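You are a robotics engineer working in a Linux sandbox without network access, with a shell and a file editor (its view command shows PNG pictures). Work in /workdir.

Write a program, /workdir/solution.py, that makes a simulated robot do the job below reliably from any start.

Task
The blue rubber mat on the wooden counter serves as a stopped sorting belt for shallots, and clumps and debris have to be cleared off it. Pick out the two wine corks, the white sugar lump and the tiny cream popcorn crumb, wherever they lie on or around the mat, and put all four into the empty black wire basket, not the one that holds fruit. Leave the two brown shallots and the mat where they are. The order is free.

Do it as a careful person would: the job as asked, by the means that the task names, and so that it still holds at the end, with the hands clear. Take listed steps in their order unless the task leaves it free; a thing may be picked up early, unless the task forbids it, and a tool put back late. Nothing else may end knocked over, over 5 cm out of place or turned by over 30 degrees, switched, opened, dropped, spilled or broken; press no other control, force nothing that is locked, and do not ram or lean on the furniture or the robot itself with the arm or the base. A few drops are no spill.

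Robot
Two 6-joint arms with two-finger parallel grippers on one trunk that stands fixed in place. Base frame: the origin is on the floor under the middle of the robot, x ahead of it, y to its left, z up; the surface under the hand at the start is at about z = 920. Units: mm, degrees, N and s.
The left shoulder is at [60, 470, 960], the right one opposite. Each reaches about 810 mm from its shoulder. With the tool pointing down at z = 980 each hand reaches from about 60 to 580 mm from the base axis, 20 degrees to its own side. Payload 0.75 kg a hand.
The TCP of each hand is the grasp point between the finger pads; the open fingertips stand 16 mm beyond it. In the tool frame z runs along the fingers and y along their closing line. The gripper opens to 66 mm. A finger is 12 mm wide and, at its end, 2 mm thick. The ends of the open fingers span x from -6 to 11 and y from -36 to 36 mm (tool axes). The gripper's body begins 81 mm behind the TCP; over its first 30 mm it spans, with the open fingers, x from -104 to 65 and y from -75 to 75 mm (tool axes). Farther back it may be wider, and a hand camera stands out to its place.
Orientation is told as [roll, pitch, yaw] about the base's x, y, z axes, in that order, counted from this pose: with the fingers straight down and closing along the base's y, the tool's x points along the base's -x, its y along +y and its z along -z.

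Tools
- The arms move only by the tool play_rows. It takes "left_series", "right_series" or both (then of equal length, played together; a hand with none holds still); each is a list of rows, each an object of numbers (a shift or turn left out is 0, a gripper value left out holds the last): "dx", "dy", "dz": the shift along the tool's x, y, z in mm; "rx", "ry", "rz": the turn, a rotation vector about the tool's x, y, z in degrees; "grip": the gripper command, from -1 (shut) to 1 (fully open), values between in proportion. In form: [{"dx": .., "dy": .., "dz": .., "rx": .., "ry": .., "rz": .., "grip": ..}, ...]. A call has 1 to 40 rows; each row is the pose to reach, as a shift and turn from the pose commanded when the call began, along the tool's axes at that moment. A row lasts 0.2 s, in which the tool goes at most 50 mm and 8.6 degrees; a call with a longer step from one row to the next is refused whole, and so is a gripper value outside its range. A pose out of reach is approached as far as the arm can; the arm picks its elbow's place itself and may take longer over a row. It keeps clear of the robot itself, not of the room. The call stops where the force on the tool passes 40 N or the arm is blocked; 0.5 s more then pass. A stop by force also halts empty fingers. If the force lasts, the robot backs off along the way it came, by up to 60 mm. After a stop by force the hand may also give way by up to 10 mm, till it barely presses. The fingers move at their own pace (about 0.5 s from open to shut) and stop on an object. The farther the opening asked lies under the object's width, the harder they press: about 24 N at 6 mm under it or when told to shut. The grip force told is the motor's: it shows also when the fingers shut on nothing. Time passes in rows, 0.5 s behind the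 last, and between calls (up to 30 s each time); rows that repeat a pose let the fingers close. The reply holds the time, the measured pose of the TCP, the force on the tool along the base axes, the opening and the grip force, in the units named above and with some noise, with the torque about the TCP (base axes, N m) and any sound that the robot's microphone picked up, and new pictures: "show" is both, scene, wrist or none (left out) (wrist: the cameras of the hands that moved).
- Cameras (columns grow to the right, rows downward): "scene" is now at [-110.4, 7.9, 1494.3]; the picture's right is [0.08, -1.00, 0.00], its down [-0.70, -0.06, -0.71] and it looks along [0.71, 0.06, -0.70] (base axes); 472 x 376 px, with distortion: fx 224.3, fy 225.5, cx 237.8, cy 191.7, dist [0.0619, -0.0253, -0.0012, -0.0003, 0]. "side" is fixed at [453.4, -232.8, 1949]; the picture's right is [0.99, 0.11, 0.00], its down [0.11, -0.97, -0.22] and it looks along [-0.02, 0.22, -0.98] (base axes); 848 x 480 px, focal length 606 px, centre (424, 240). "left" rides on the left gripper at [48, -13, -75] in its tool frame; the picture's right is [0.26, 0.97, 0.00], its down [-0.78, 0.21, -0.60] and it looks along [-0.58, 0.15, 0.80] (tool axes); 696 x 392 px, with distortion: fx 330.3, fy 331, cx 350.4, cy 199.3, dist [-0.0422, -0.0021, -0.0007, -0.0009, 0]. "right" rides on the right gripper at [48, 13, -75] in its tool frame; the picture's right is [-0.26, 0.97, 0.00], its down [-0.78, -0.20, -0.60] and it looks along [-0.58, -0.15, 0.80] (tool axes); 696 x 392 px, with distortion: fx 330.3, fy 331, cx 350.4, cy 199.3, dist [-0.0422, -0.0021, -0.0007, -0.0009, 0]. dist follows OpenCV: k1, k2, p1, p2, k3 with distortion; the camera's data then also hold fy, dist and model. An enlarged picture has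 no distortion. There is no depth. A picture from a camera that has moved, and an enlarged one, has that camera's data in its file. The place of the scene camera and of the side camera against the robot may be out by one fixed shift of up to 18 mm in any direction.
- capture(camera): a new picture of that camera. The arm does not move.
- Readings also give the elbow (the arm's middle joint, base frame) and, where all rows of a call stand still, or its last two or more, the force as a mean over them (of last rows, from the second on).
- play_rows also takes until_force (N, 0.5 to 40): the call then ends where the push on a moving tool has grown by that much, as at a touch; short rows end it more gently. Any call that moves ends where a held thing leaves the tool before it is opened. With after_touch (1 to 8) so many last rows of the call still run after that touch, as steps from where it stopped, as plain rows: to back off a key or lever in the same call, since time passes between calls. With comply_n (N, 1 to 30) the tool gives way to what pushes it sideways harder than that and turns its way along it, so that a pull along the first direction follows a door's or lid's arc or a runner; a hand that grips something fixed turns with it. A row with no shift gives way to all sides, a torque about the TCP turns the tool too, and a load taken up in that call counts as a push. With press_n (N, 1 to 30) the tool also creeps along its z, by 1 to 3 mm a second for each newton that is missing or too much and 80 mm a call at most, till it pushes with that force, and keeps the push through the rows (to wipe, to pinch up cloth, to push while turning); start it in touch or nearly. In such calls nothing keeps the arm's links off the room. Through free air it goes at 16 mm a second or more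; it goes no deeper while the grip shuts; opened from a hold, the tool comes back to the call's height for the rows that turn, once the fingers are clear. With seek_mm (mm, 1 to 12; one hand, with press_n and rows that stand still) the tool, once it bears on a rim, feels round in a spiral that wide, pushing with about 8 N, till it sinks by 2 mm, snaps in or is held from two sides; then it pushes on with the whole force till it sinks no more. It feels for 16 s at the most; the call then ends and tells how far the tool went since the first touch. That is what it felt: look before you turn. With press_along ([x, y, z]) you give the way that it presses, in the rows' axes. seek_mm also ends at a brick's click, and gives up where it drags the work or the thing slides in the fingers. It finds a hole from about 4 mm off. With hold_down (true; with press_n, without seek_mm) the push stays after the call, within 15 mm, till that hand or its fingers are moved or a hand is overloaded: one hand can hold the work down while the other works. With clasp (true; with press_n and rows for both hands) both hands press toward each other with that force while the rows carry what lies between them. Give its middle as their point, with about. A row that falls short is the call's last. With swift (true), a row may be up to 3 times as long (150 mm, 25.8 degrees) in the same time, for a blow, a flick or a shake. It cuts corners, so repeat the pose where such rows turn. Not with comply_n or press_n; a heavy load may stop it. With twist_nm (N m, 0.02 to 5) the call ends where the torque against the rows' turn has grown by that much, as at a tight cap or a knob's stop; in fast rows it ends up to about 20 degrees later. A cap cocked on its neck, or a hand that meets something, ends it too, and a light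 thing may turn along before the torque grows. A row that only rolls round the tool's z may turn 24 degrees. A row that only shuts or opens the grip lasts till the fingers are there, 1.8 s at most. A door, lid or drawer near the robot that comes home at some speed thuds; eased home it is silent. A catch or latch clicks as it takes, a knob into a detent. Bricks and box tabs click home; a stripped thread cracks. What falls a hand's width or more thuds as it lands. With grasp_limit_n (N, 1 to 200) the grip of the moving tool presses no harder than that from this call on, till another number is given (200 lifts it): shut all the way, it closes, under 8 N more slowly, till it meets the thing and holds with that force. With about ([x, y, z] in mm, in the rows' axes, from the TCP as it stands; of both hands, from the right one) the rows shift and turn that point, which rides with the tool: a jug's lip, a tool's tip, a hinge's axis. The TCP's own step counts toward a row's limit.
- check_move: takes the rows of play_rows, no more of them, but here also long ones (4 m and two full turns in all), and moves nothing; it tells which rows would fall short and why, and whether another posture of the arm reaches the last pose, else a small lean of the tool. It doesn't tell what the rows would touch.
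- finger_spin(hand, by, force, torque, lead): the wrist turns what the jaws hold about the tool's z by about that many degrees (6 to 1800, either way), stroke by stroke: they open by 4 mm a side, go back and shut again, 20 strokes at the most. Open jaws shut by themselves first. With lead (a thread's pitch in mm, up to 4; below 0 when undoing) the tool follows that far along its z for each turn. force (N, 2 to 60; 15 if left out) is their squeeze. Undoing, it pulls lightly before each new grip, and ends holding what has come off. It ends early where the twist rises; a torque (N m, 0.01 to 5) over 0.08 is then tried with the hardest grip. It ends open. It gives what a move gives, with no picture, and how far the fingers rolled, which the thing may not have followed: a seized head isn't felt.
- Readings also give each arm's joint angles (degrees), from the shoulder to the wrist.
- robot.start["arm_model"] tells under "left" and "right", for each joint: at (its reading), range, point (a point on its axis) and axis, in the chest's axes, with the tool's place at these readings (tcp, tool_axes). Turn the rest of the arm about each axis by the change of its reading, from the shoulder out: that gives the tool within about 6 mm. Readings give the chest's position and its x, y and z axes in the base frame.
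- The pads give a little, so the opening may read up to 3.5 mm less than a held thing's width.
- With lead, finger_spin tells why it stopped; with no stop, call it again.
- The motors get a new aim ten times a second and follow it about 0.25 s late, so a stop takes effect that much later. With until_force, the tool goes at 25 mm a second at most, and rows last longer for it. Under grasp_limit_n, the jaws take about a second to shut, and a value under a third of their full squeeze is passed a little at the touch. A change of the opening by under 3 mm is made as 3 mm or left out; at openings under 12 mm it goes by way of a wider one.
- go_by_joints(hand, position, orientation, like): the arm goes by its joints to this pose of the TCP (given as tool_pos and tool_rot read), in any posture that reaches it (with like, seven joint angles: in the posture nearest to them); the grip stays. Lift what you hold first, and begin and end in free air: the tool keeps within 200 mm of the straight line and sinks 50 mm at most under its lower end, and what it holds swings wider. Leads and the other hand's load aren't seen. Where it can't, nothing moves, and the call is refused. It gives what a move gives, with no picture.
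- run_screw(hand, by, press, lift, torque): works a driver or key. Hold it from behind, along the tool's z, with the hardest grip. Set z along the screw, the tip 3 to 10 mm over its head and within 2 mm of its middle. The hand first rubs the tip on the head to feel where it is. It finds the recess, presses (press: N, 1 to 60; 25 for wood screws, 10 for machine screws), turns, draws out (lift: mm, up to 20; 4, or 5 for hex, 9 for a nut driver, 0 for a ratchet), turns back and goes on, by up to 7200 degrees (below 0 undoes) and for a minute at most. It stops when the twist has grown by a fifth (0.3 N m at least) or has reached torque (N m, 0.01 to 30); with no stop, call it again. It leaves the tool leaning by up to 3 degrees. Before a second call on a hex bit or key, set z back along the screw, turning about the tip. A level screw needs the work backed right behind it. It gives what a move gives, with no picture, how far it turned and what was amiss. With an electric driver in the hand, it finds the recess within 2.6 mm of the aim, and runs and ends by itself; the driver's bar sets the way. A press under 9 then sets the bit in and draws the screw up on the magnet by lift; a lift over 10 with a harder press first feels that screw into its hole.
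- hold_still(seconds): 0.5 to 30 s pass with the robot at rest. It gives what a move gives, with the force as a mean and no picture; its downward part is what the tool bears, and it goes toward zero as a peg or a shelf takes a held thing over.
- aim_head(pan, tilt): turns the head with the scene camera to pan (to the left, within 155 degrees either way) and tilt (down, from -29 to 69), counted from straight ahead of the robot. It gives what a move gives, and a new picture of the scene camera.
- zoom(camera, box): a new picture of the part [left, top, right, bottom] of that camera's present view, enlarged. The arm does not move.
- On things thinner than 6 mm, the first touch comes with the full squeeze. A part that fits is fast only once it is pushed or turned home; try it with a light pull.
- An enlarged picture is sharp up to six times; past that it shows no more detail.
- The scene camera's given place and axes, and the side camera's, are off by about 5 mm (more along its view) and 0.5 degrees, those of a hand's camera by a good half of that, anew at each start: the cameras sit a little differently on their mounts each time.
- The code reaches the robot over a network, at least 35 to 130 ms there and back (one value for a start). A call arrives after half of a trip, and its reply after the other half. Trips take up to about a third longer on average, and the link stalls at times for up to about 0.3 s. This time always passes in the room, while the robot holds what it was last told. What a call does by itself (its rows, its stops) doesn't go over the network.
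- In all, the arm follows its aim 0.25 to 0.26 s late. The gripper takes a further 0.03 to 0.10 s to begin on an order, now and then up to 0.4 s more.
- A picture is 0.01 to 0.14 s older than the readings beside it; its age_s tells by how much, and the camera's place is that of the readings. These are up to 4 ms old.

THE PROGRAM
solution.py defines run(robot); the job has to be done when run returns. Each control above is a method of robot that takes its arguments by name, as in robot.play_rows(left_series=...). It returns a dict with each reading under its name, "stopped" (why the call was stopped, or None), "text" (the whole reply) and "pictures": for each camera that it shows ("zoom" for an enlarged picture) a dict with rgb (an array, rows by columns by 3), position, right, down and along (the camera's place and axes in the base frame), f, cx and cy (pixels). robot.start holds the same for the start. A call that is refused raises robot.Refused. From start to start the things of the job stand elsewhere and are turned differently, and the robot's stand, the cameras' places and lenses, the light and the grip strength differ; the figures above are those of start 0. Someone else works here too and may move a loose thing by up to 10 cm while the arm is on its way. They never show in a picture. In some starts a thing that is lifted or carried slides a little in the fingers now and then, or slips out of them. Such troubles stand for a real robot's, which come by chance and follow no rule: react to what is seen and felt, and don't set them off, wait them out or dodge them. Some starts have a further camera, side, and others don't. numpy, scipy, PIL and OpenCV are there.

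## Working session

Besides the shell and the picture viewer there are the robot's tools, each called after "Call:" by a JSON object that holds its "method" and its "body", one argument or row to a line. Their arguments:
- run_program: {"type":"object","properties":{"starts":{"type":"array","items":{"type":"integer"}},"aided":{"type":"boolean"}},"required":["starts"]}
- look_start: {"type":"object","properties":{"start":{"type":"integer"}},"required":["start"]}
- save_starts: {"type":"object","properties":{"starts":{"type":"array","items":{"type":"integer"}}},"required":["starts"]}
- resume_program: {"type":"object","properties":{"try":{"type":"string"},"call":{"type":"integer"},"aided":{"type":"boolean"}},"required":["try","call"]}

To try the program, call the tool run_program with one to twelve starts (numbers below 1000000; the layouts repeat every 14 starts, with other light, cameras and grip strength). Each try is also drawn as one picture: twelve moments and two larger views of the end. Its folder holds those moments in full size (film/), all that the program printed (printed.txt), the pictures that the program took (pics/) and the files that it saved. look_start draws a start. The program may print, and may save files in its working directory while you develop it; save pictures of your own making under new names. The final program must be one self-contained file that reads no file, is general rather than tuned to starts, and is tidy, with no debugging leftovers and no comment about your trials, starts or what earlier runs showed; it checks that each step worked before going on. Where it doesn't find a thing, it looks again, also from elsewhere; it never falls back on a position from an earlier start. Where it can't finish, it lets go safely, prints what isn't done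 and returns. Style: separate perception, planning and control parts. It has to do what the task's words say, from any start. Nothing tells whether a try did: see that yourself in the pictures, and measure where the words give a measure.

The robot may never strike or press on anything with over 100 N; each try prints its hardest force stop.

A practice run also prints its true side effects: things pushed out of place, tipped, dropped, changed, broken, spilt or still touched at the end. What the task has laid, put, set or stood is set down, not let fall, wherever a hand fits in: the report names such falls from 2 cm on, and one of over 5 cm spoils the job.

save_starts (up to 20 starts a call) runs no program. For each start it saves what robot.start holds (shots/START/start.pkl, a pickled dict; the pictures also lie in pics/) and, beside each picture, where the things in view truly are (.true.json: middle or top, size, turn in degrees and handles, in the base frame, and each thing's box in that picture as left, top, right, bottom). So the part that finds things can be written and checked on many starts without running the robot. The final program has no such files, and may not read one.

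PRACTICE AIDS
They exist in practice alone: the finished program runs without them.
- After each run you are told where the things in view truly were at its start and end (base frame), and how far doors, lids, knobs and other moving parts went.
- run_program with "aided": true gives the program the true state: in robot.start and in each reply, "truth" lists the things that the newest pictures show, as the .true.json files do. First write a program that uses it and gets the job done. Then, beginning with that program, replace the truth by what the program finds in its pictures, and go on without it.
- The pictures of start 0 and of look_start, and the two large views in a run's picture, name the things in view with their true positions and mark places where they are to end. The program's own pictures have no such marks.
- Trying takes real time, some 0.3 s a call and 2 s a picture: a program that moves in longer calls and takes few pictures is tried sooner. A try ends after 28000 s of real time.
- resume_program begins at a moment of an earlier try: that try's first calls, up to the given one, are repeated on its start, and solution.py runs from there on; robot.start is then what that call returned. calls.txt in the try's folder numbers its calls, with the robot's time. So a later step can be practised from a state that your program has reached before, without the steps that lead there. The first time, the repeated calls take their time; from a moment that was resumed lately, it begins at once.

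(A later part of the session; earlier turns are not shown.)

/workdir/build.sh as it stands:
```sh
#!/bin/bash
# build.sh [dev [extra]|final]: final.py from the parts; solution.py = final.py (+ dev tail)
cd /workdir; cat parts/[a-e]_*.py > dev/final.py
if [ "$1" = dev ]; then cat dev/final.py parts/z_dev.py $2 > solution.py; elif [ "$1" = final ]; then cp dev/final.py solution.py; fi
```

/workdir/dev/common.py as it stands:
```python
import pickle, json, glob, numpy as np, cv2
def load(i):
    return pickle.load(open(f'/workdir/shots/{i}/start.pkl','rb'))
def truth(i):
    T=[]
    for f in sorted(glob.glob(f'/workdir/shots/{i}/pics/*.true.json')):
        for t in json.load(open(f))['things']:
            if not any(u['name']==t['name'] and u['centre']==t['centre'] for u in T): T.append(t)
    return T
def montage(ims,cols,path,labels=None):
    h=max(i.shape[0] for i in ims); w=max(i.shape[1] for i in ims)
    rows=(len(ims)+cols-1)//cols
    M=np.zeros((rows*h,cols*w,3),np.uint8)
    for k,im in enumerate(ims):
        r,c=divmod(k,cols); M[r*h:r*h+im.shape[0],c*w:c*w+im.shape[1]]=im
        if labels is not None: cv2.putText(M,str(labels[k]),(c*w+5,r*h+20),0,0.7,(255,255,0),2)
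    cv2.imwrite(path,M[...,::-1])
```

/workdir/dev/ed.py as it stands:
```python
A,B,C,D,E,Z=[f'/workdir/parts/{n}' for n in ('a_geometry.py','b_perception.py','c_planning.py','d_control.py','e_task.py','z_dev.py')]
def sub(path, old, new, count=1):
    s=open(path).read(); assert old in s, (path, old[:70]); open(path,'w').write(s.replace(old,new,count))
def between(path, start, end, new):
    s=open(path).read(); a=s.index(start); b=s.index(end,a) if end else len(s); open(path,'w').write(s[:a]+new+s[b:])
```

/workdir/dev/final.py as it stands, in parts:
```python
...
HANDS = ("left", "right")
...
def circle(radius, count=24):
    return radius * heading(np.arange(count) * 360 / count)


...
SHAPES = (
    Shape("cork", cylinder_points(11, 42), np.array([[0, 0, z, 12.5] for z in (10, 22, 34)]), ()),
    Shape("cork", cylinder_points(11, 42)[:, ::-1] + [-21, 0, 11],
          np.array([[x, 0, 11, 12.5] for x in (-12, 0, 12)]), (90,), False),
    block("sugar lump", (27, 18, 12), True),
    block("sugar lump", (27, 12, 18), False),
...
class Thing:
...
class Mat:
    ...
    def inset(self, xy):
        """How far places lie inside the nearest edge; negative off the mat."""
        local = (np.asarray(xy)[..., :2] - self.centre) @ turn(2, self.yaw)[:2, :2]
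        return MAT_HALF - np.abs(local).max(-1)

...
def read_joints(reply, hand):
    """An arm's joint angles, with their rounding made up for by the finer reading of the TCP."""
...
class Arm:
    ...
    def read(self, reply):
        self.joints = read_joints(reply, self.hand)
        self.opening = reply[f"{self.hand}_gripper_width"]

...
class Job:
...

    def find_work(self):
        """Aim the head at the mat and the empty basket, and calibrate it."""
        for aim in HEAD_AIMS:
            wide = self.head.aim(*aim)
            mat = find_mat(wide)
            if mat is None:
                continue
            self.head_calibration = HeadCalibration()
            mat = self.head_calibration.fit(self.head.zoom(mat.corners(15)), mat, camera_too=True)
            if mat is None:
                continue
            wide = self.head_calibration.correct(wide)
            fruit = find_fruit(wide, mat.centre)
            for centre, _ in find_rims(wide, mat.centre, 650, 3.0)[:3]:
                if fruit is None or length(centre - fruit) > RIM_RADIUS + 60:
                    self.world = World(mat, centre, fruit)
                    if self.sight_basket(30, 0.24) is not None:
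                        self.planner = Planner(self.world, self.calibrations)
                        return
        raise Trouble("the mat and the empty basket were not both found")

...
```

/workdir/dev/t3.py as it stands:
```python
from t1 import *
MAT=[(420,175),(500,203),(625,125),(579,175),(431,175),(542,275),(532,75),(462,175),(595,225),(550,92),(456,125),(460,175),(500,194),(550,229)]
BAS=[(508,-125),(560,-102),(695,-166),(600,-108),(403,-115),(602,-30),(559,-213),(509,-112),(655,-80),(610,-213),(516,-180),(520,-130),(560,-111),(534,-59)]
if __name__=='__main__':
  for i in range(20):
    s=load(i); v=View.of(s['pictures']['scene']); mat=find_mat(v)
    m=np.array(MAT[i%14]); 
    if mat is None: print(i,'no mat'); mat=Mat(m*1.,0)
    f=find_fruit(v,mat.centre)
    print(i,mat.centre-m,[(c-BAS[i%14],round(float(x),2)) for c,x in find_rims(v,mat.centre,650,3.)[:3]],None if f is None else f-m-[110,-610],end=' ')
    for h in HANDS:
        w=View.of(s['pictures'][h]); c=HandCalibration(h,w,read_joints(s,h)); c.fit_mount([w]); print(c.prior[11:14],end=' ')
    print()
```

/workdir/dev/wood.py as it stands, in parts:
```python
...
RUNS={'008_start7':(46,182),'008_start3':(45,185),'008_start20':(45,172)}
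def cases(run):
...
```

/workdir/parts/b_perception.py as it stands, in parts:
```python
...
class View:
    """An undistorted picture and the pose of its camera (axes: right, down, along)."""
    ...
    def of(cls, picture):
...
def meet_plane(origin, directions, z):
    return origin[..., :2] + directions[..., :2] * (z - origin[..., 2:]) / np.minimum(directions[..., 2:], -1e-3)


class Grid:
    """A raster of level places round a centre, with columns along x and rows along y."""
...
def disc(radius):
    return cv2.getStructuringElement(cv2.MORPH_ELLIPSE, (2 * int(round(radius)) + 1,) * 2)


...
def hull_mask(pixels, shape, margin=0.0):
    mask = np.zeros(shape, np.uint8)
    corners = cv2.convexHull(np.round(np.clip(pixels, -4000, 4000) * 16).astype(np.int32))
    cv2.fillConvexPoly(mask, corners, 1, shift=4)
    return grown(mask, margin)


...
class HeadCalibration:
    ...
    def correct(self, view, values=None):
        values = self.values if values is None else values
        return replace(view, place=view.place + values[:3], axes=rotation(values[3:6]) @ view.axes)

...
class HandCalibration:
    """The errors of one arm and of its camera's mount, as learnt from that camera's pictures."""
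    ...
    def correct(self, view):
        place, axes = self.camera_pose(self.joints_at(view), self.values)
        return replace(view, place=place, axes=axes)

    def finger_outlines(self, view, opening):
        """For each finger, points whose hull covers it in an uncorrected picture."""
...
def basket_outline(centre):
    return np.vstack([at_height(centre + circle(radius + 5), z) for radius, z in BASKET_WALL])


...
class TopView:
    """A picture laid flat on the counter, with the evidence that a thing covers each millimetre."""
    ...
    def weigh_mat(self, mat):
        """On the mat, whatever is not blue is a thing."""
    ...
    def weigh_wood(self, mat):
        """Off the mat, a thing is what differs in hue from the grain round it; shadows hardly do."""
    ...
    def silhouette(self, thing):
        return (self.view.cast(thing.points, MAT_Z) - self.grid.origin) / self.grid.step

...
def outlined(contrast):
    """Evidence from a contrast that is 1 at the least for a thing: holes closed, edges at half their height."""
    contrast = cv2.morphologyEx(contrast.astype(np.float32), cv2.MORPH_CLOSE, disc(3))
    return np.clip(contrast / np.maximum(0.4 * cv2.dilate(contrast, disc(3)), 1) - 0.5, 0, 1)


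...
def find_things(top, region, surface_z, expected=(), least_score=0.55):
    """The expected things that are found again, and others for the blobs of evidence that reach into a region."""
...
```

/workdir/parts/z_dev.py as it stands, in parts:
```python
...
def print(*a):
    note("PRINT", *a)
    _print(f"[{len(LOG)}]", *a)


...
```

View /workdir/dev/view/m.png

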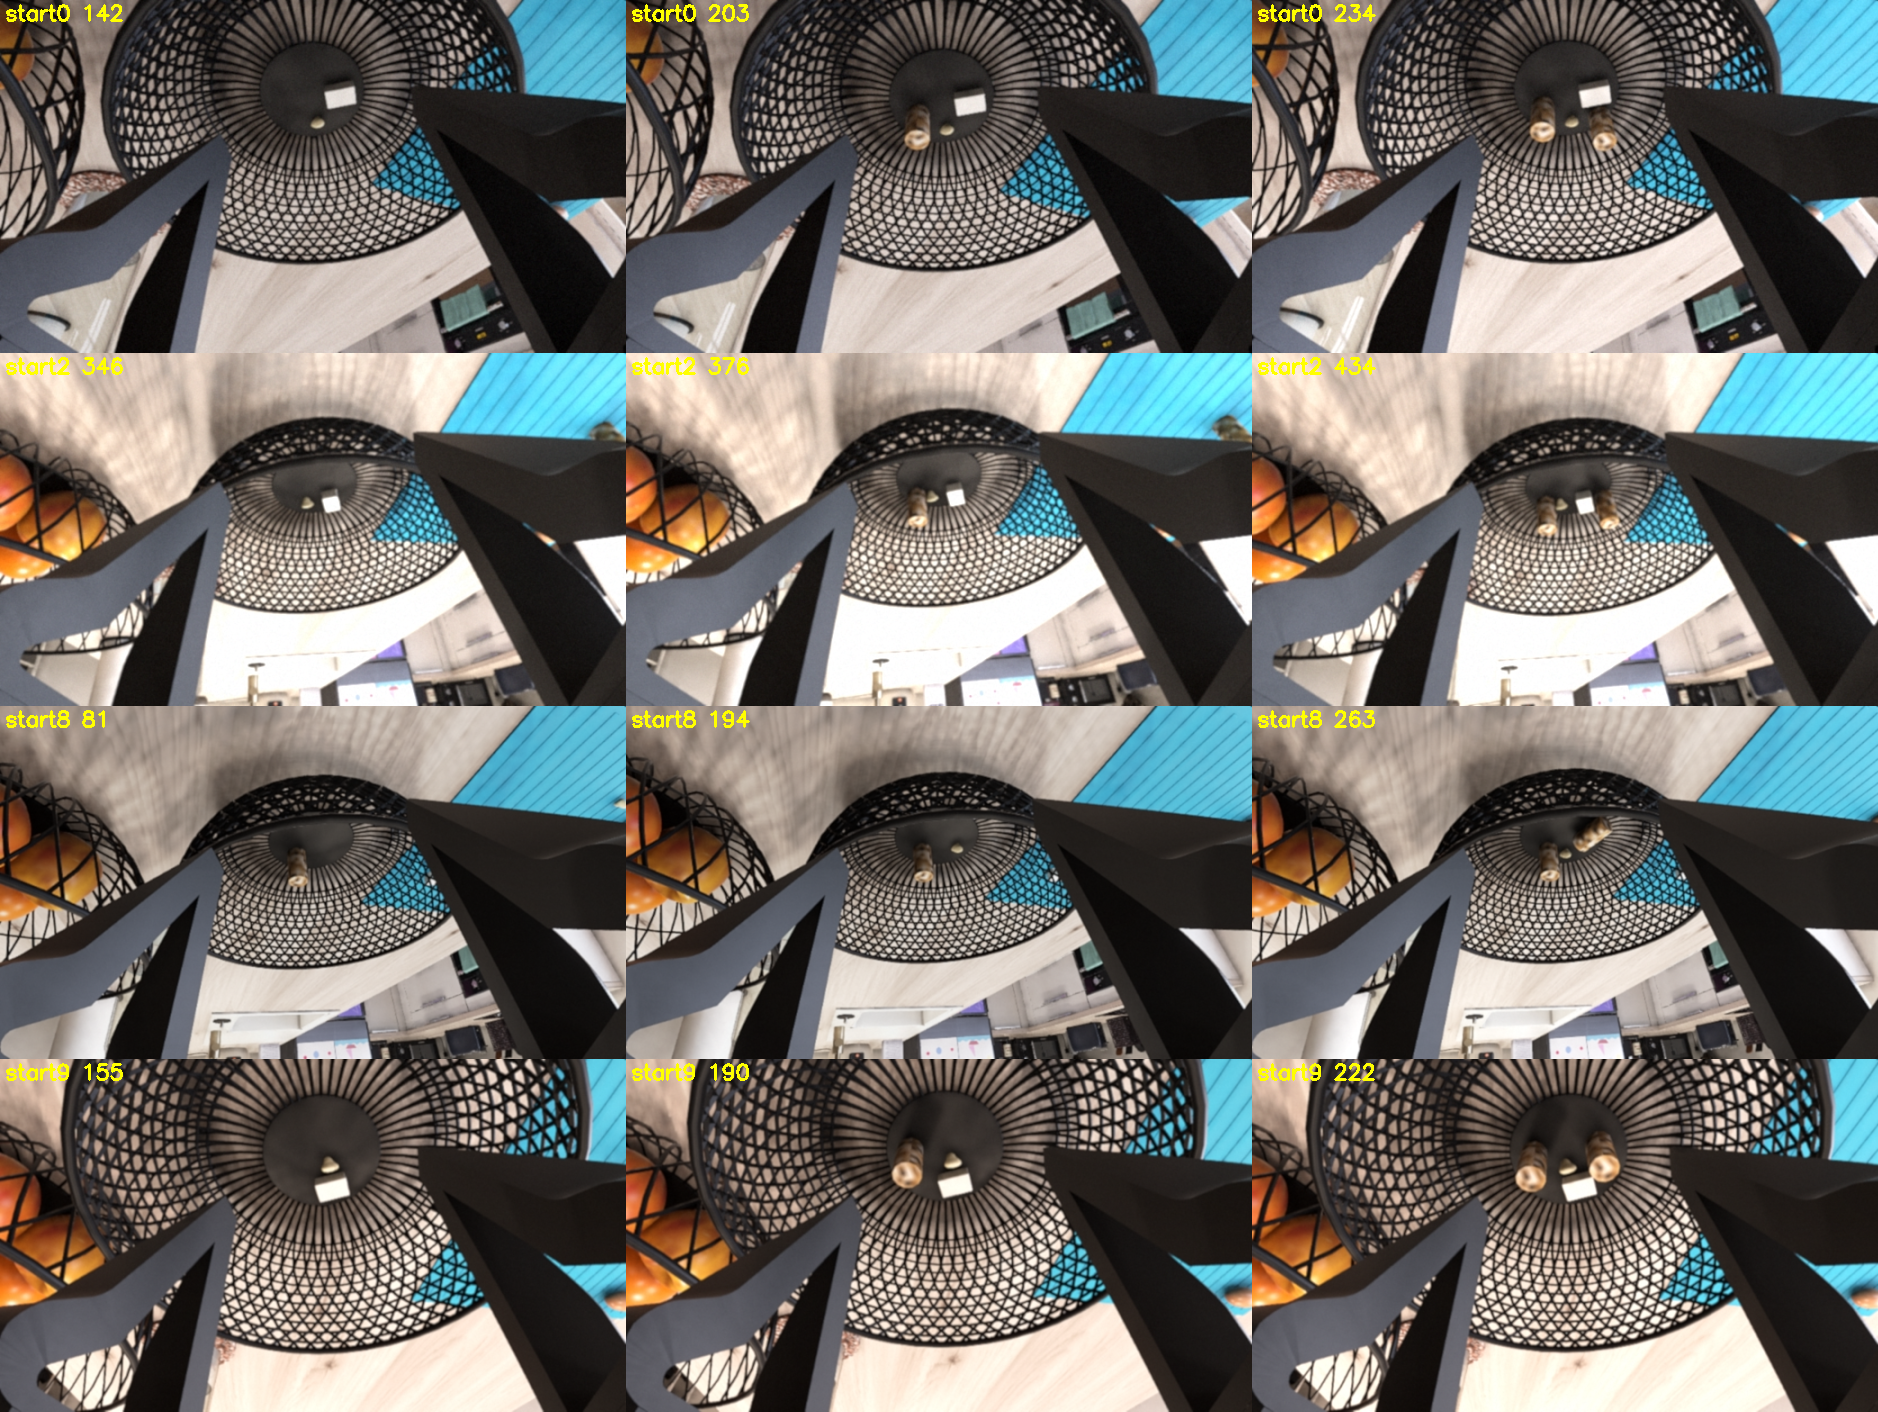

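```bash
cd /workdir/dev && export OMP_NUM_THREADS=1 OPENBLAS_NUM_THREADS=1 && cat > e1.py <<'EOF'
from ed import *
sub(B,'''    return np.clip(contrast / np.maximum(0.4 * cv2.dilate(contrast, disc(3)), 1) - 0.5, 0, 1)
''','''    return np.clip(contrast / np.maximum(0.22 * cv2.dilate(contrast, disc(3)), 1) - 0.5, 0, 1)
''')
EOF
python3 e1.py && cd .. && ./build.sh && cd dev && cat > w3.py <<'EOF'
from wood import *
from collections import defaultdict
R=defaultdict(list)
def stats(rgb,white): return [np.percentile(rgb.min(-1), 70) / white, np.median((rgb[:, 0] - rgb[:, 2]) / (rgb[:, 0] + 10)), np.median((rgb[:, 0] - rgb[:, 1]) / (rgb[:, 0] + 10))]
def add(top,t,key):
    m=hull_mask(top.silhouette(t),top.known.shape)&top.known&(top.evidence>.5)
    if m.sum()>40: R[key].append(stats(top.rgb[m],top.white))
for run in RUNS:
  for i,mat,bas,fruit,v,hid,truth in cases(run):
    c=meet_plane(v.place,v.axes[:,2],923)
    g=Grid(np.round(c),260); top=TopView(v,g,[basket_outline(bas),*hid])
    top.weigh_mat(mat); top.weigh_wood(mat)
    for n,p in truth:
        sh={'cork':0,'sugar lump':2,'popcorn crumb':5}[n]
        add(top,Thing(SHAPES[sh],np.r_[p,920]),(n,'wood',run[9:]))
  L=pickle.load(open(f'../runs/{run}/log.pkl','rb')); S=pickle.load(open(f'../runs/{run}/state.pkl','rb'))
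  for hand in HANDS:
    cal=HandCalibration(hand,View.of(L[0]['pictures'][hand]),read_joints(L[0],hand)); cal.values=S['hands'][hand]
    for i in range(3,45):
        if hand in L[i]['pictures']:
            v=View.of(L[i]['pictures'][hand]); top=TopView(cal.correct(v),Grid(mat.centre,260),[basket_outline(bas),*cal.finger_outlines(v,66)])
            top.weigh_mat(mat); top.weigh_wood(mat)
            for t in find_things(top,mat.inset(top.grid.places)>3,mat.surface_z):
                if t.score>.75: add(top,t,(t.kind,'mat',run[9:]))
for k in sorted(R):
    a=np.array(R[k]); h=a[:,2]-0.5*a[:,1]
    print(k,len(a),a.min(0),a.max(0),'r-w/2 %.2f %.2f'%(h.min(),h.max()))
EOF
python3 w3.py
```

```text
('cork', 'mat', '20') 11 [0.45 0.13 0.02] [0.74 0.21 0.09] r-w/2 -0.05 0.00
('cork', 'mat', '3') 17 [0.45 0.16 0.01] [0.76 0.31 0.14] r-w/2 -0.07 -0.01
('cork', 'mat', '7') 13 [0.43 0.14 0.03] [0.73 0.25 0.11] r-w/2 -0.04 -0.01
('cork', 'wood', '20') 23 [0.43 0.25 0.13] [0.6  0.34 0.17] r-w/2 -0.00 0.01
('cork', 'wood', '3') 25 [0.39 0.25 0.11] [0.73 0.45 0.23] r-w/2 -0.01 0.00
('cork', 'wood', '7') 21 [0.28 0.29 0.13] [0.74 0.46 0.26] r-w/2 -0.01 0.03
('popcorn crumb', 'mat', '20') 6 [ 0.85 -0.06 -0.09] [ 0.97  0.07 -0.  ] r-w/2 -0.06 -0.03
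('popcorn crumb', 'mat', '3') 9 [ 0.68  0.02 -0.07] [1.01 0.15 0.01] r-w/2 -0.09 -0.04
('popcorn crumb', 'mat', '7') 6 [ 0.75  0.   -0.06] [1.06 0.11 0.  ] r-w/2 -0.06 -0.03
('popcorn crumb', 'wood', '20') 9 [0.7  0.11 0.03] [0.96 0.25 0.08] r-w/2 -0.05 -0.02
('popcorn crumb', 'wood', '3') 10 [0.6  0.2  0.06] [0.89 0.29 0.1 ] r-w/2 -0.05 -0.03
('popcorn crumb', 'wood', '7') 11 [0.75 0.07 0.  ] [0.94 0.25 0.11] r-w/2 -0.03 -0.01
('shallot', 'mat', '20') 13 [0.49 0.24 0.15] [0.7  0.45 0.3 ] r-w/2 0.02 0.07
('shallot', 'mat', '3') 16 [0.5  0.3  0.17] [0.68 0.5  0.32] r-w/2 0.01 0.07
('shallot', 'mat', '7') 9 [0.5  0.29 0.18] [0.73 0.46 0.3 ] r-w/2 0.02 0.07
('sugar lump', 'mat', '20') 6 [ 1.07 -0.07 -0.05] [1.13 0.01 0.01] r-w/2 -0.01 0.00
('sugar lump', 'mat', '3') 9 [ 1.02 -0.08 -0.06] [ 1.15 -0.   -0.  ] r-w/2 -0.02 -0.00
('sugar lump', 'mat', '7') 7 [ 1.12 -0.11 -0.07] [ 1.14 -0.02 -0.01] r-w/2 -0.02 0.00
('sugar lump', 'wood', '20') 11 [ 0.82 -0.   -0.01] [1.36 0.02 0.01] r-w/2 -0.00 0.00
('sugar lump', 'wood', '3') 7 [ 1.11  0.   -0.01] [1.15 0.04 0.02] r-w/2 -0.01 -0.00
('sugar lump', 'wood', '7') 9 [ 1. -0. -0.] [1.12 0.03 0.02] r-w/2 -0.00 0.01
```

```bash
cd /workdir/dev && cat t1.py t2.py t4.py t5.py | cut -c1-260
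```

```text
import sys,time,pickle
exec(open('../parts/a_geometry.py').read()+open('../parts/b_perception.py').read())
from common import truth,montage,load
np.set_printoptions(precision=2,suppress=True,linewidth=200)
def read_joints(r,h):
    q=np.delete(r[h+'_joint angles'],2)*JOINT_SIGNS[h]; k=Kinematics(h); p=k.pose(q)[0]
    J=(k.pose(q+0.01*np.eye(6))[0]-p).T*100
    return q+np.linalg.pinv(J)@(np.array(r[h+'_tool_pos'])-p)
if __name__=='__main__':
  for s in (0,9):
    L=pickle.load(open(f'../runs/004_start{s}/log.pkl','rb'))
    wide=View.of(L[0]['pictures']['scene']); mat=find_mat(wide); print(mat)
    t=time.time(); print(find_rims(wide,mat.centre,650,3.)[:3],find_fruit(wide,mat.centre))
    head=HeadCalibration(); S={h:[] for h in HANDS}
    for d in L:
        if 'left_tool_pos' in d: last=d
        if d['tag']=='mat': v=View.of(d['pictures']['zoom']); mat=head.fit(v,mat,True); print(mat,head.values,len(mat_edge_rays(v))); sv=head.correct(v)
        if d['tag']=='basket': v=head.correct(View.of(d['pictures']['zoom'])); print(find_rims(v,mat.centre+[70,-300],110,1.))
        if d['tag']=='cal':
            h,p=list(d['pictures'].items())[0]; S[h].append((View.of(p),read_joints(last,h)))
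    t=time.time(); top=TopView(sv,Grid(mat.centre,330)); top.weigh_mat(mat); top.weigh_wood(mat)
    for th in find_things(top,mat.inset(top.grid.places)>0,mat.surface_z): print(th.kind,th.shape.usual,th.foot[:2]-mat.centre,th.yaw,round(th.score,2))
    print(time.time()-t)
    for h in HANDS:
        for sub in (slice(None),slice(0,None,6),slice(3,None,6)):
            c=HandCalibration(h,View.of(L[0]['pictures'][h]),read_joints(L[0],h)); t=time.time()
            c.fit_mount([v for v,q in S[h][sub]]); m=c.prior[11:14].copy()
            for v,q in S[h][sub]: c.add(v,q,mat)
            n=c.fit(); k=c.kinematics
            if sub==slice(None): k0=k
            P=np.array([[*mat.centre+[-80,-80 if h=='right' else 50],930],[*mat.centre+([70,-300] if h=='right' else [100,0]),930]]); q=k0.joints(P,tool_axes(bearing(h,P),35))
            print(h,n,len(c.sightings),m,c.values,'%.1fs'%(time.time()-t),(k.pose(q)[0]-k0.pose(q)[0]).ravel())
from t1 import *
out=[];out2=[]
for s,off in ((0,(88,-300)),(9,(60,-305))):
    L=pickle.load(open(f'../runs/004_start{s}/log.pkl','rb'))
    wide=View.of(L[0]['pictures']['scene']); mat=find_mat(wide); head=HeadCalibration()
    for d in L:
        if d['tag']=='mat': v=View.of(d['pictures']['zoom']); mat=head.fit(v,mat,True); sv=head.correct(v)
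        if d['tag']=='basket': v=head.correct(View.of(d['pictures']['zoom']))
    c=mat.centre+turn(2,mat.yaw)[:2,:2]@off; g=Grid(c,165,.5); im=v.flatten(g,1023)[0].astype(np.uint8)
    for p in circle(133,60): cv2.circle(im,tuple(((c+p-g.origin)*2).round().astype(int).tolist()),2,(255,0,0),-1)
    top=TopView(sv,Grid(mat.centre,330)); top.weigh_mat(mat); top.weigh_wood(mat)
    a=top.rgb.astype(np.uint8); e=np.dstack([top.evidence*255*top.known]*3).astype(np.uint8); e[~top.known]=(0,0,120)
    for th in find_things(top,mat.inset(top.grid.places)>0,mat.surface_z):
        for x in (a,e): cv2.polylines(x,[cv2.convexHull(top.silhouette(th).round().astype(np.int32))],True,(255,0,0))
    out+=[im,a,e]
montage(out,3,'../view/a.png')
from t1 import *
from collections import defaultdict
ST=defaultdict(list)
def stats(top,th):
    m=hull_mask(top.silhouette(th),top.known.shape); k=m&top.known&(top.evidence>.9)
    k=ndimage.binary_erosion(k)
    if k.sum()<.5*m.sum() or k.sum()<20: return
    rgb=top.rgb[k]; light=np.log(rgb.mean(-1)+10)
    ST[th.kind].append([np.percentile(rgb.max(-1),70)/top.white,np.percentile(rgb.min(-1),70)/top.white,np.median((rgb[:,0]-rgb[:,2])/(rgb[:,0]+10)),np.median((rgb[:,0]-rgb[:,1])/(rgb[:,0]+10)),light.std()])
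def fingers(c,q,w=66.):
    p,R=c.kinematics.pose(q); b=FINGER_BALLS
    pts=np.vstack([b[:-3,:3]+b[:-3,3:]*1.25*d for d in np.vstack([np.eye(3),-np.eye(3)])])
    return [p+f@R.T for f in np.split(both_fingers(pts,w),2)]
for s in (0,9):
    L=pickle.load(open(f'../runs/004_start{s}/log.pkl','rb'))
    wide=View.of(L[0]['pictures']['scene']); mat=find_mat(wide); head=HeadCalibration(); S={h:[] for h in HANDS}
    for d in L:
        if 'left_tool_pos' in d: last=d
        if d['tag']=='mat': v=View.of(d['pictures']['zoom']); mat=head.fit(v,mat,True); sv=head.correct(v)
        if d['tag']=='basket': bas=find_rims(head.correct(View.of(d['pictures']['zoom'])),mat.centre+[70,-300],110,1.)[0][0]
        if d['tag']=='cal':
            h,p=list(d['pictures'].items())[0]; S[h].append((View.of(p),read_joints(last,h)))
    top=TopView(sv,Grid(mat.centre,330)); top.weigh_mat(mat); top.weigh_wood(mat)
    things=find_things(top,mat.inset(top.grid.places)>0,mat.surface_z); out=[]
    for h in HANDS:
        c=HandCalibration(h,View.of(L[0]['pictures'][h]),read_joints(L[0],h)); c.fit_mount([v for v,q in S[h]])
        for v,q in S[h]: c.add(v,q,mat)
        c.fit()
        for n,(v,q) in enumerate(S[h]):
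            top=TopView(c.correct(v,q),Grid(mat.centre,330),fingers(c,q)+[basket_outline(bas)]); top.weigh_mat(mat); top.weigh_wood(mat)
            for th in things: stats(top,th)
            if n%6==0:
                f=find_things(top,mat.inset(top.grid.places)>0,mat.surface_z)
                print(s,h,n,[(t.kind[:4]+'' if t.shape.usual else t.kind[:4]+'*',min((round(float(length(t.foot-u.foot)),1),u.kind[:2]) for u in things),round(t.score,2)) for t in f])
                a=top.rgb.astype(np.uint8); a[~top.known]//=2; a[~top.known,2]+=100
                for th in f: cv2.polylines(a,[cv2.convexHull(top.silhouette(th).round().astype(np.int32))],True,(255,0,0))
                out.append(a[80:-80,80:-80])
    montage(out[:12],4,f'../view/{"a" if s==0 else "b"}.png')
for k,v in ST.items(): print(k,len(v),'\n',np.percentile(v,[0,5,50,95,100],axis=0))
import time,sys
from final import *
from common import load,truth
from t3 import MAT,BAS
np.set_printoptions(precision=0,suppress=True,linewidth=200)
SH={'wine cork':SHAPES[0],'sugar lump':SHAPES[2],'popcorn crumb':SHAPES[5]}
EX={9:(562,57),6:(410,30),10:(400,80)}
def mk(i):
    s=load(i); m=np.array(MAT[i%14],float); w=World(Mat(m,0.),np.array(BAS[i%14],float),m+[110,-610])
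    w.loose=[Thing(SH[t['name']],np.array([*t['centre'][:2],923.]),t['yaw']+90,.9) for t in truth(i) if t['name'] in SH]
    if i%14 in EX: w.loose.append(Thing(SHAPES[5],np.array([*EX[i%14],923.]),0,.9))
    w.loose+=[Thing(SHAPES[6],np.array([*m+o,923.]),90,.9) for o in ([-79,102],[124,106])]
    cal={h:HandCalibration(h,View.of(s['pictures'][h]),read_joints(s,h)) for h in HANDS}
    return w,Planner(w,cal)
def d(r): return f"{r.hand[0]} yaw{r.load.yaw-bearing(r.hand,r.load.thing.foot):4.0f} lean{r.load.lean:3.0f} bend{r.path[:,2].min()-11.3:3.0f} c{r.cost:5.1f}"
if __name__=='__main__':
 for i in map(int,sys.argv[1:]):
  w,P=mk(i); print('== layout',i)
  while w.debris:
    t=time.time(); o=P.next_transfer(w.debris,lambda t:())
    if not o: print('STUCK',[(t.kind,t.foot) for t in w.debris]); break
    r,taker=o.pick,o.taker; w.loose.remove(r.load.thing)
    p=P.put_on_mat(taker,r.hand,r.load) if taker else P.put_in_basket(r.hand,r.load)
    rt=P.route(r.hand,r.standoff,p.standoff,20,r.load)
    g1=P.clearance(r.hand,r.path,r.opening,landing=True).min(); g2=P.clearance(r.hand,p.path,p.opening,r.load,landing=True).min()
    (w.loose if taker else w.stored).append(p.load.thing)
    pp,R=P.kinematics(r.hand).pose(p.path[-1])
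    print(r.load.thing.kind[:5],r.load.thing.foot[:2],d(r),'gap%3.0f'%g1,'->','mat' if taker else 'BAS',p.load.thing.foot[:2]-(w.mat.centre if taker else w.basket),d(p),'gap%3.0f'%g2,'spin %.0f low %.0f'%(np.degrees(np.arcsin(R[2,1])),(pp+r.load.in_tool_frame(
```

```bash
cd /workdir/dev && export OMP_NUM_THREADS=1 OPENBLAS_NUM_THREADS=1 && grep -hE "find_work|calibrate|sight_basket" ../runs/007_start9/log.txt ../runs/007_start2/log.txt | cut -c1-250; cat > bas.py <<'EOF'
import pickle,sys,time,re
from final import *
from common import montage
from t3 import MAT,BAS
np.set_printoptions(precision=2,suppress=True,linewidth=200)
def nums(s): return np.array([float(x) for x in re.findall(r'-?\d+\.?\d*',s)])
def cases():
  for run,idx in (('006_start0',(142,203,234)),('007_start2',(346,376,434)),('007_start8',(81,194,263)),('007_start9',(155,190,222))):
    L=pickle.load(open(f'../runs/{run}/log.pkl','rb')); txt=open(f'../runs/{run}/log.txt').read().split('\n')
    fw=[l for l in txt if 'find_work' in l][0]
    m=nums(fw.split('Mat(')[1].split('basket')[0].replace('float64','')); mat=Mat(m[:2],m[2]); bas=nums(fw.split('basket')[1].split('fruit')[0])
    cal=HandCalibration('right',View.of(L[0]['pictures']['right']),read_joints(L[0],'right'))
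    cal.values=nums([l for l in txt if 'calibrate right' in l][0].split('right')[1].split('good')[0])
    for i in idx:
        b=bas
        for l in txt:
            if 'sight_basket' in l and int(l[1:4])<i and 'None' not in l: b=nums(l.split('[')[-1])
        v=View.of(L[i-1]['pictures']['right'])
        yield run[4:]+f' {i}',mat,b,cal.correct(v),cal.finger_outlines(v,66)
if __name__=='__main__':
  ims=[];lab=[]
  for name,mat,bas,v,hid in cases():
    g=Grid(bas,110); top=TopView(v,g,hid)
    rgb=top.rgb; light=rgb.max(-1); op=cv2.morphologyEx(light,cv2.MORPH_OPEN,disc(3))
    warm=cv2.morphologyEx(cv2.GaussianBlur(rgb[...,0]-rgb[...,2],(0,0),.8),cv2.MORPH_OPEN,disc(3))
    b=cv2.GaussianBlur(rgb,(0,0),1.5); hue=np.log(b[...,0]+10)-np.log(b[...,2]+10)
    f=lambda c:np.repeat(np.clip(c,0,255)[...,None],3,-1)
    a=rgb.astype(np.uint8).copy(); cv2.circle(a,(110,110),50,(255,0,0))
    ims.append(np.hstack([a*top.known[...,None],f(op*1.5),f(warm*5),f(hue*500)]).astype(np.uint8)); lab.append(name)
  montage(ims,2,'view/m.png',lab)
EOF
python3 bas.py
```

```text
[  4    1.3] sight_basket 3.1622776601683795 [ 593.9 -213. ]
[  4    1.3] find_work Mat(centre=array([536.9,  92. ]), yaw=np.float64(-0.23275705873573183)) basket [ 593.9 -213. ] fruit [ 637.6 -516.1] head [ 0.   0.  -2.1 -0.3  0.1  0. ]
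[ 24   31.0] calibrate left [  0.6  -0.4   0.4  -2.3  -0.5   3.5 -12.7   3.3   1.9  -0.    0.1  -4.3   1.6   3.5   0.3  -0.1   0. ] good 6/6
[ 43   70.0] calibrate right [  0.6   0.6  -0.2  -2.5  -0.2   1.3 -18.2   2.5   3.4  -0.2  -0.3   0.3  -3.    0.3   0.    0.   -0. ] good 6/6
[ 45   83.3] sight_basket 64.4980619863884 [ 537.9 -245. ]
[ 77  138.2] sight_basket None [ 537.9 -245. ]
[128  222.3] sight_basket None [ 537.9 -245. ]
[160  275.1] sight_basket None [ 537.9 -245. ]
[195  332.2] sight_basket None [ 537.9 -245. ]
[  4    1.3] find_work Mat(centre=array([628.9, 125.5]), yaw=np.float64(-0.33306678525328226)) basket [ 697.9 -165.5] fruit [ 728.  -478.5] head [-0.  -0.   4.9  0.3  0.  -0. ]
[ 24   28.9] calibrate left [-0.8 -0.3 -0.1  1.5  1.3 -2.1  8.5  2.5 -0.6  0.   0.3  1.2 -0.5 -2.2 -0.1 -0.3  0. ] good 6/6
[ 43   64.5] calibrate right [-1.1 -0.1 -0.2  2.7  0.7 -0.8  2.  -1.3  2.5 -0.   0.2 -3.5 -2.5 -1.3 -0.2 -0.1  0. ] good 6/6
[192  325.4] sight_basket 3.0 [ 694.9 -165.5]
[351  585.6] sight_basket 3.1622776601683795 [ 697.9 -166.5]
```

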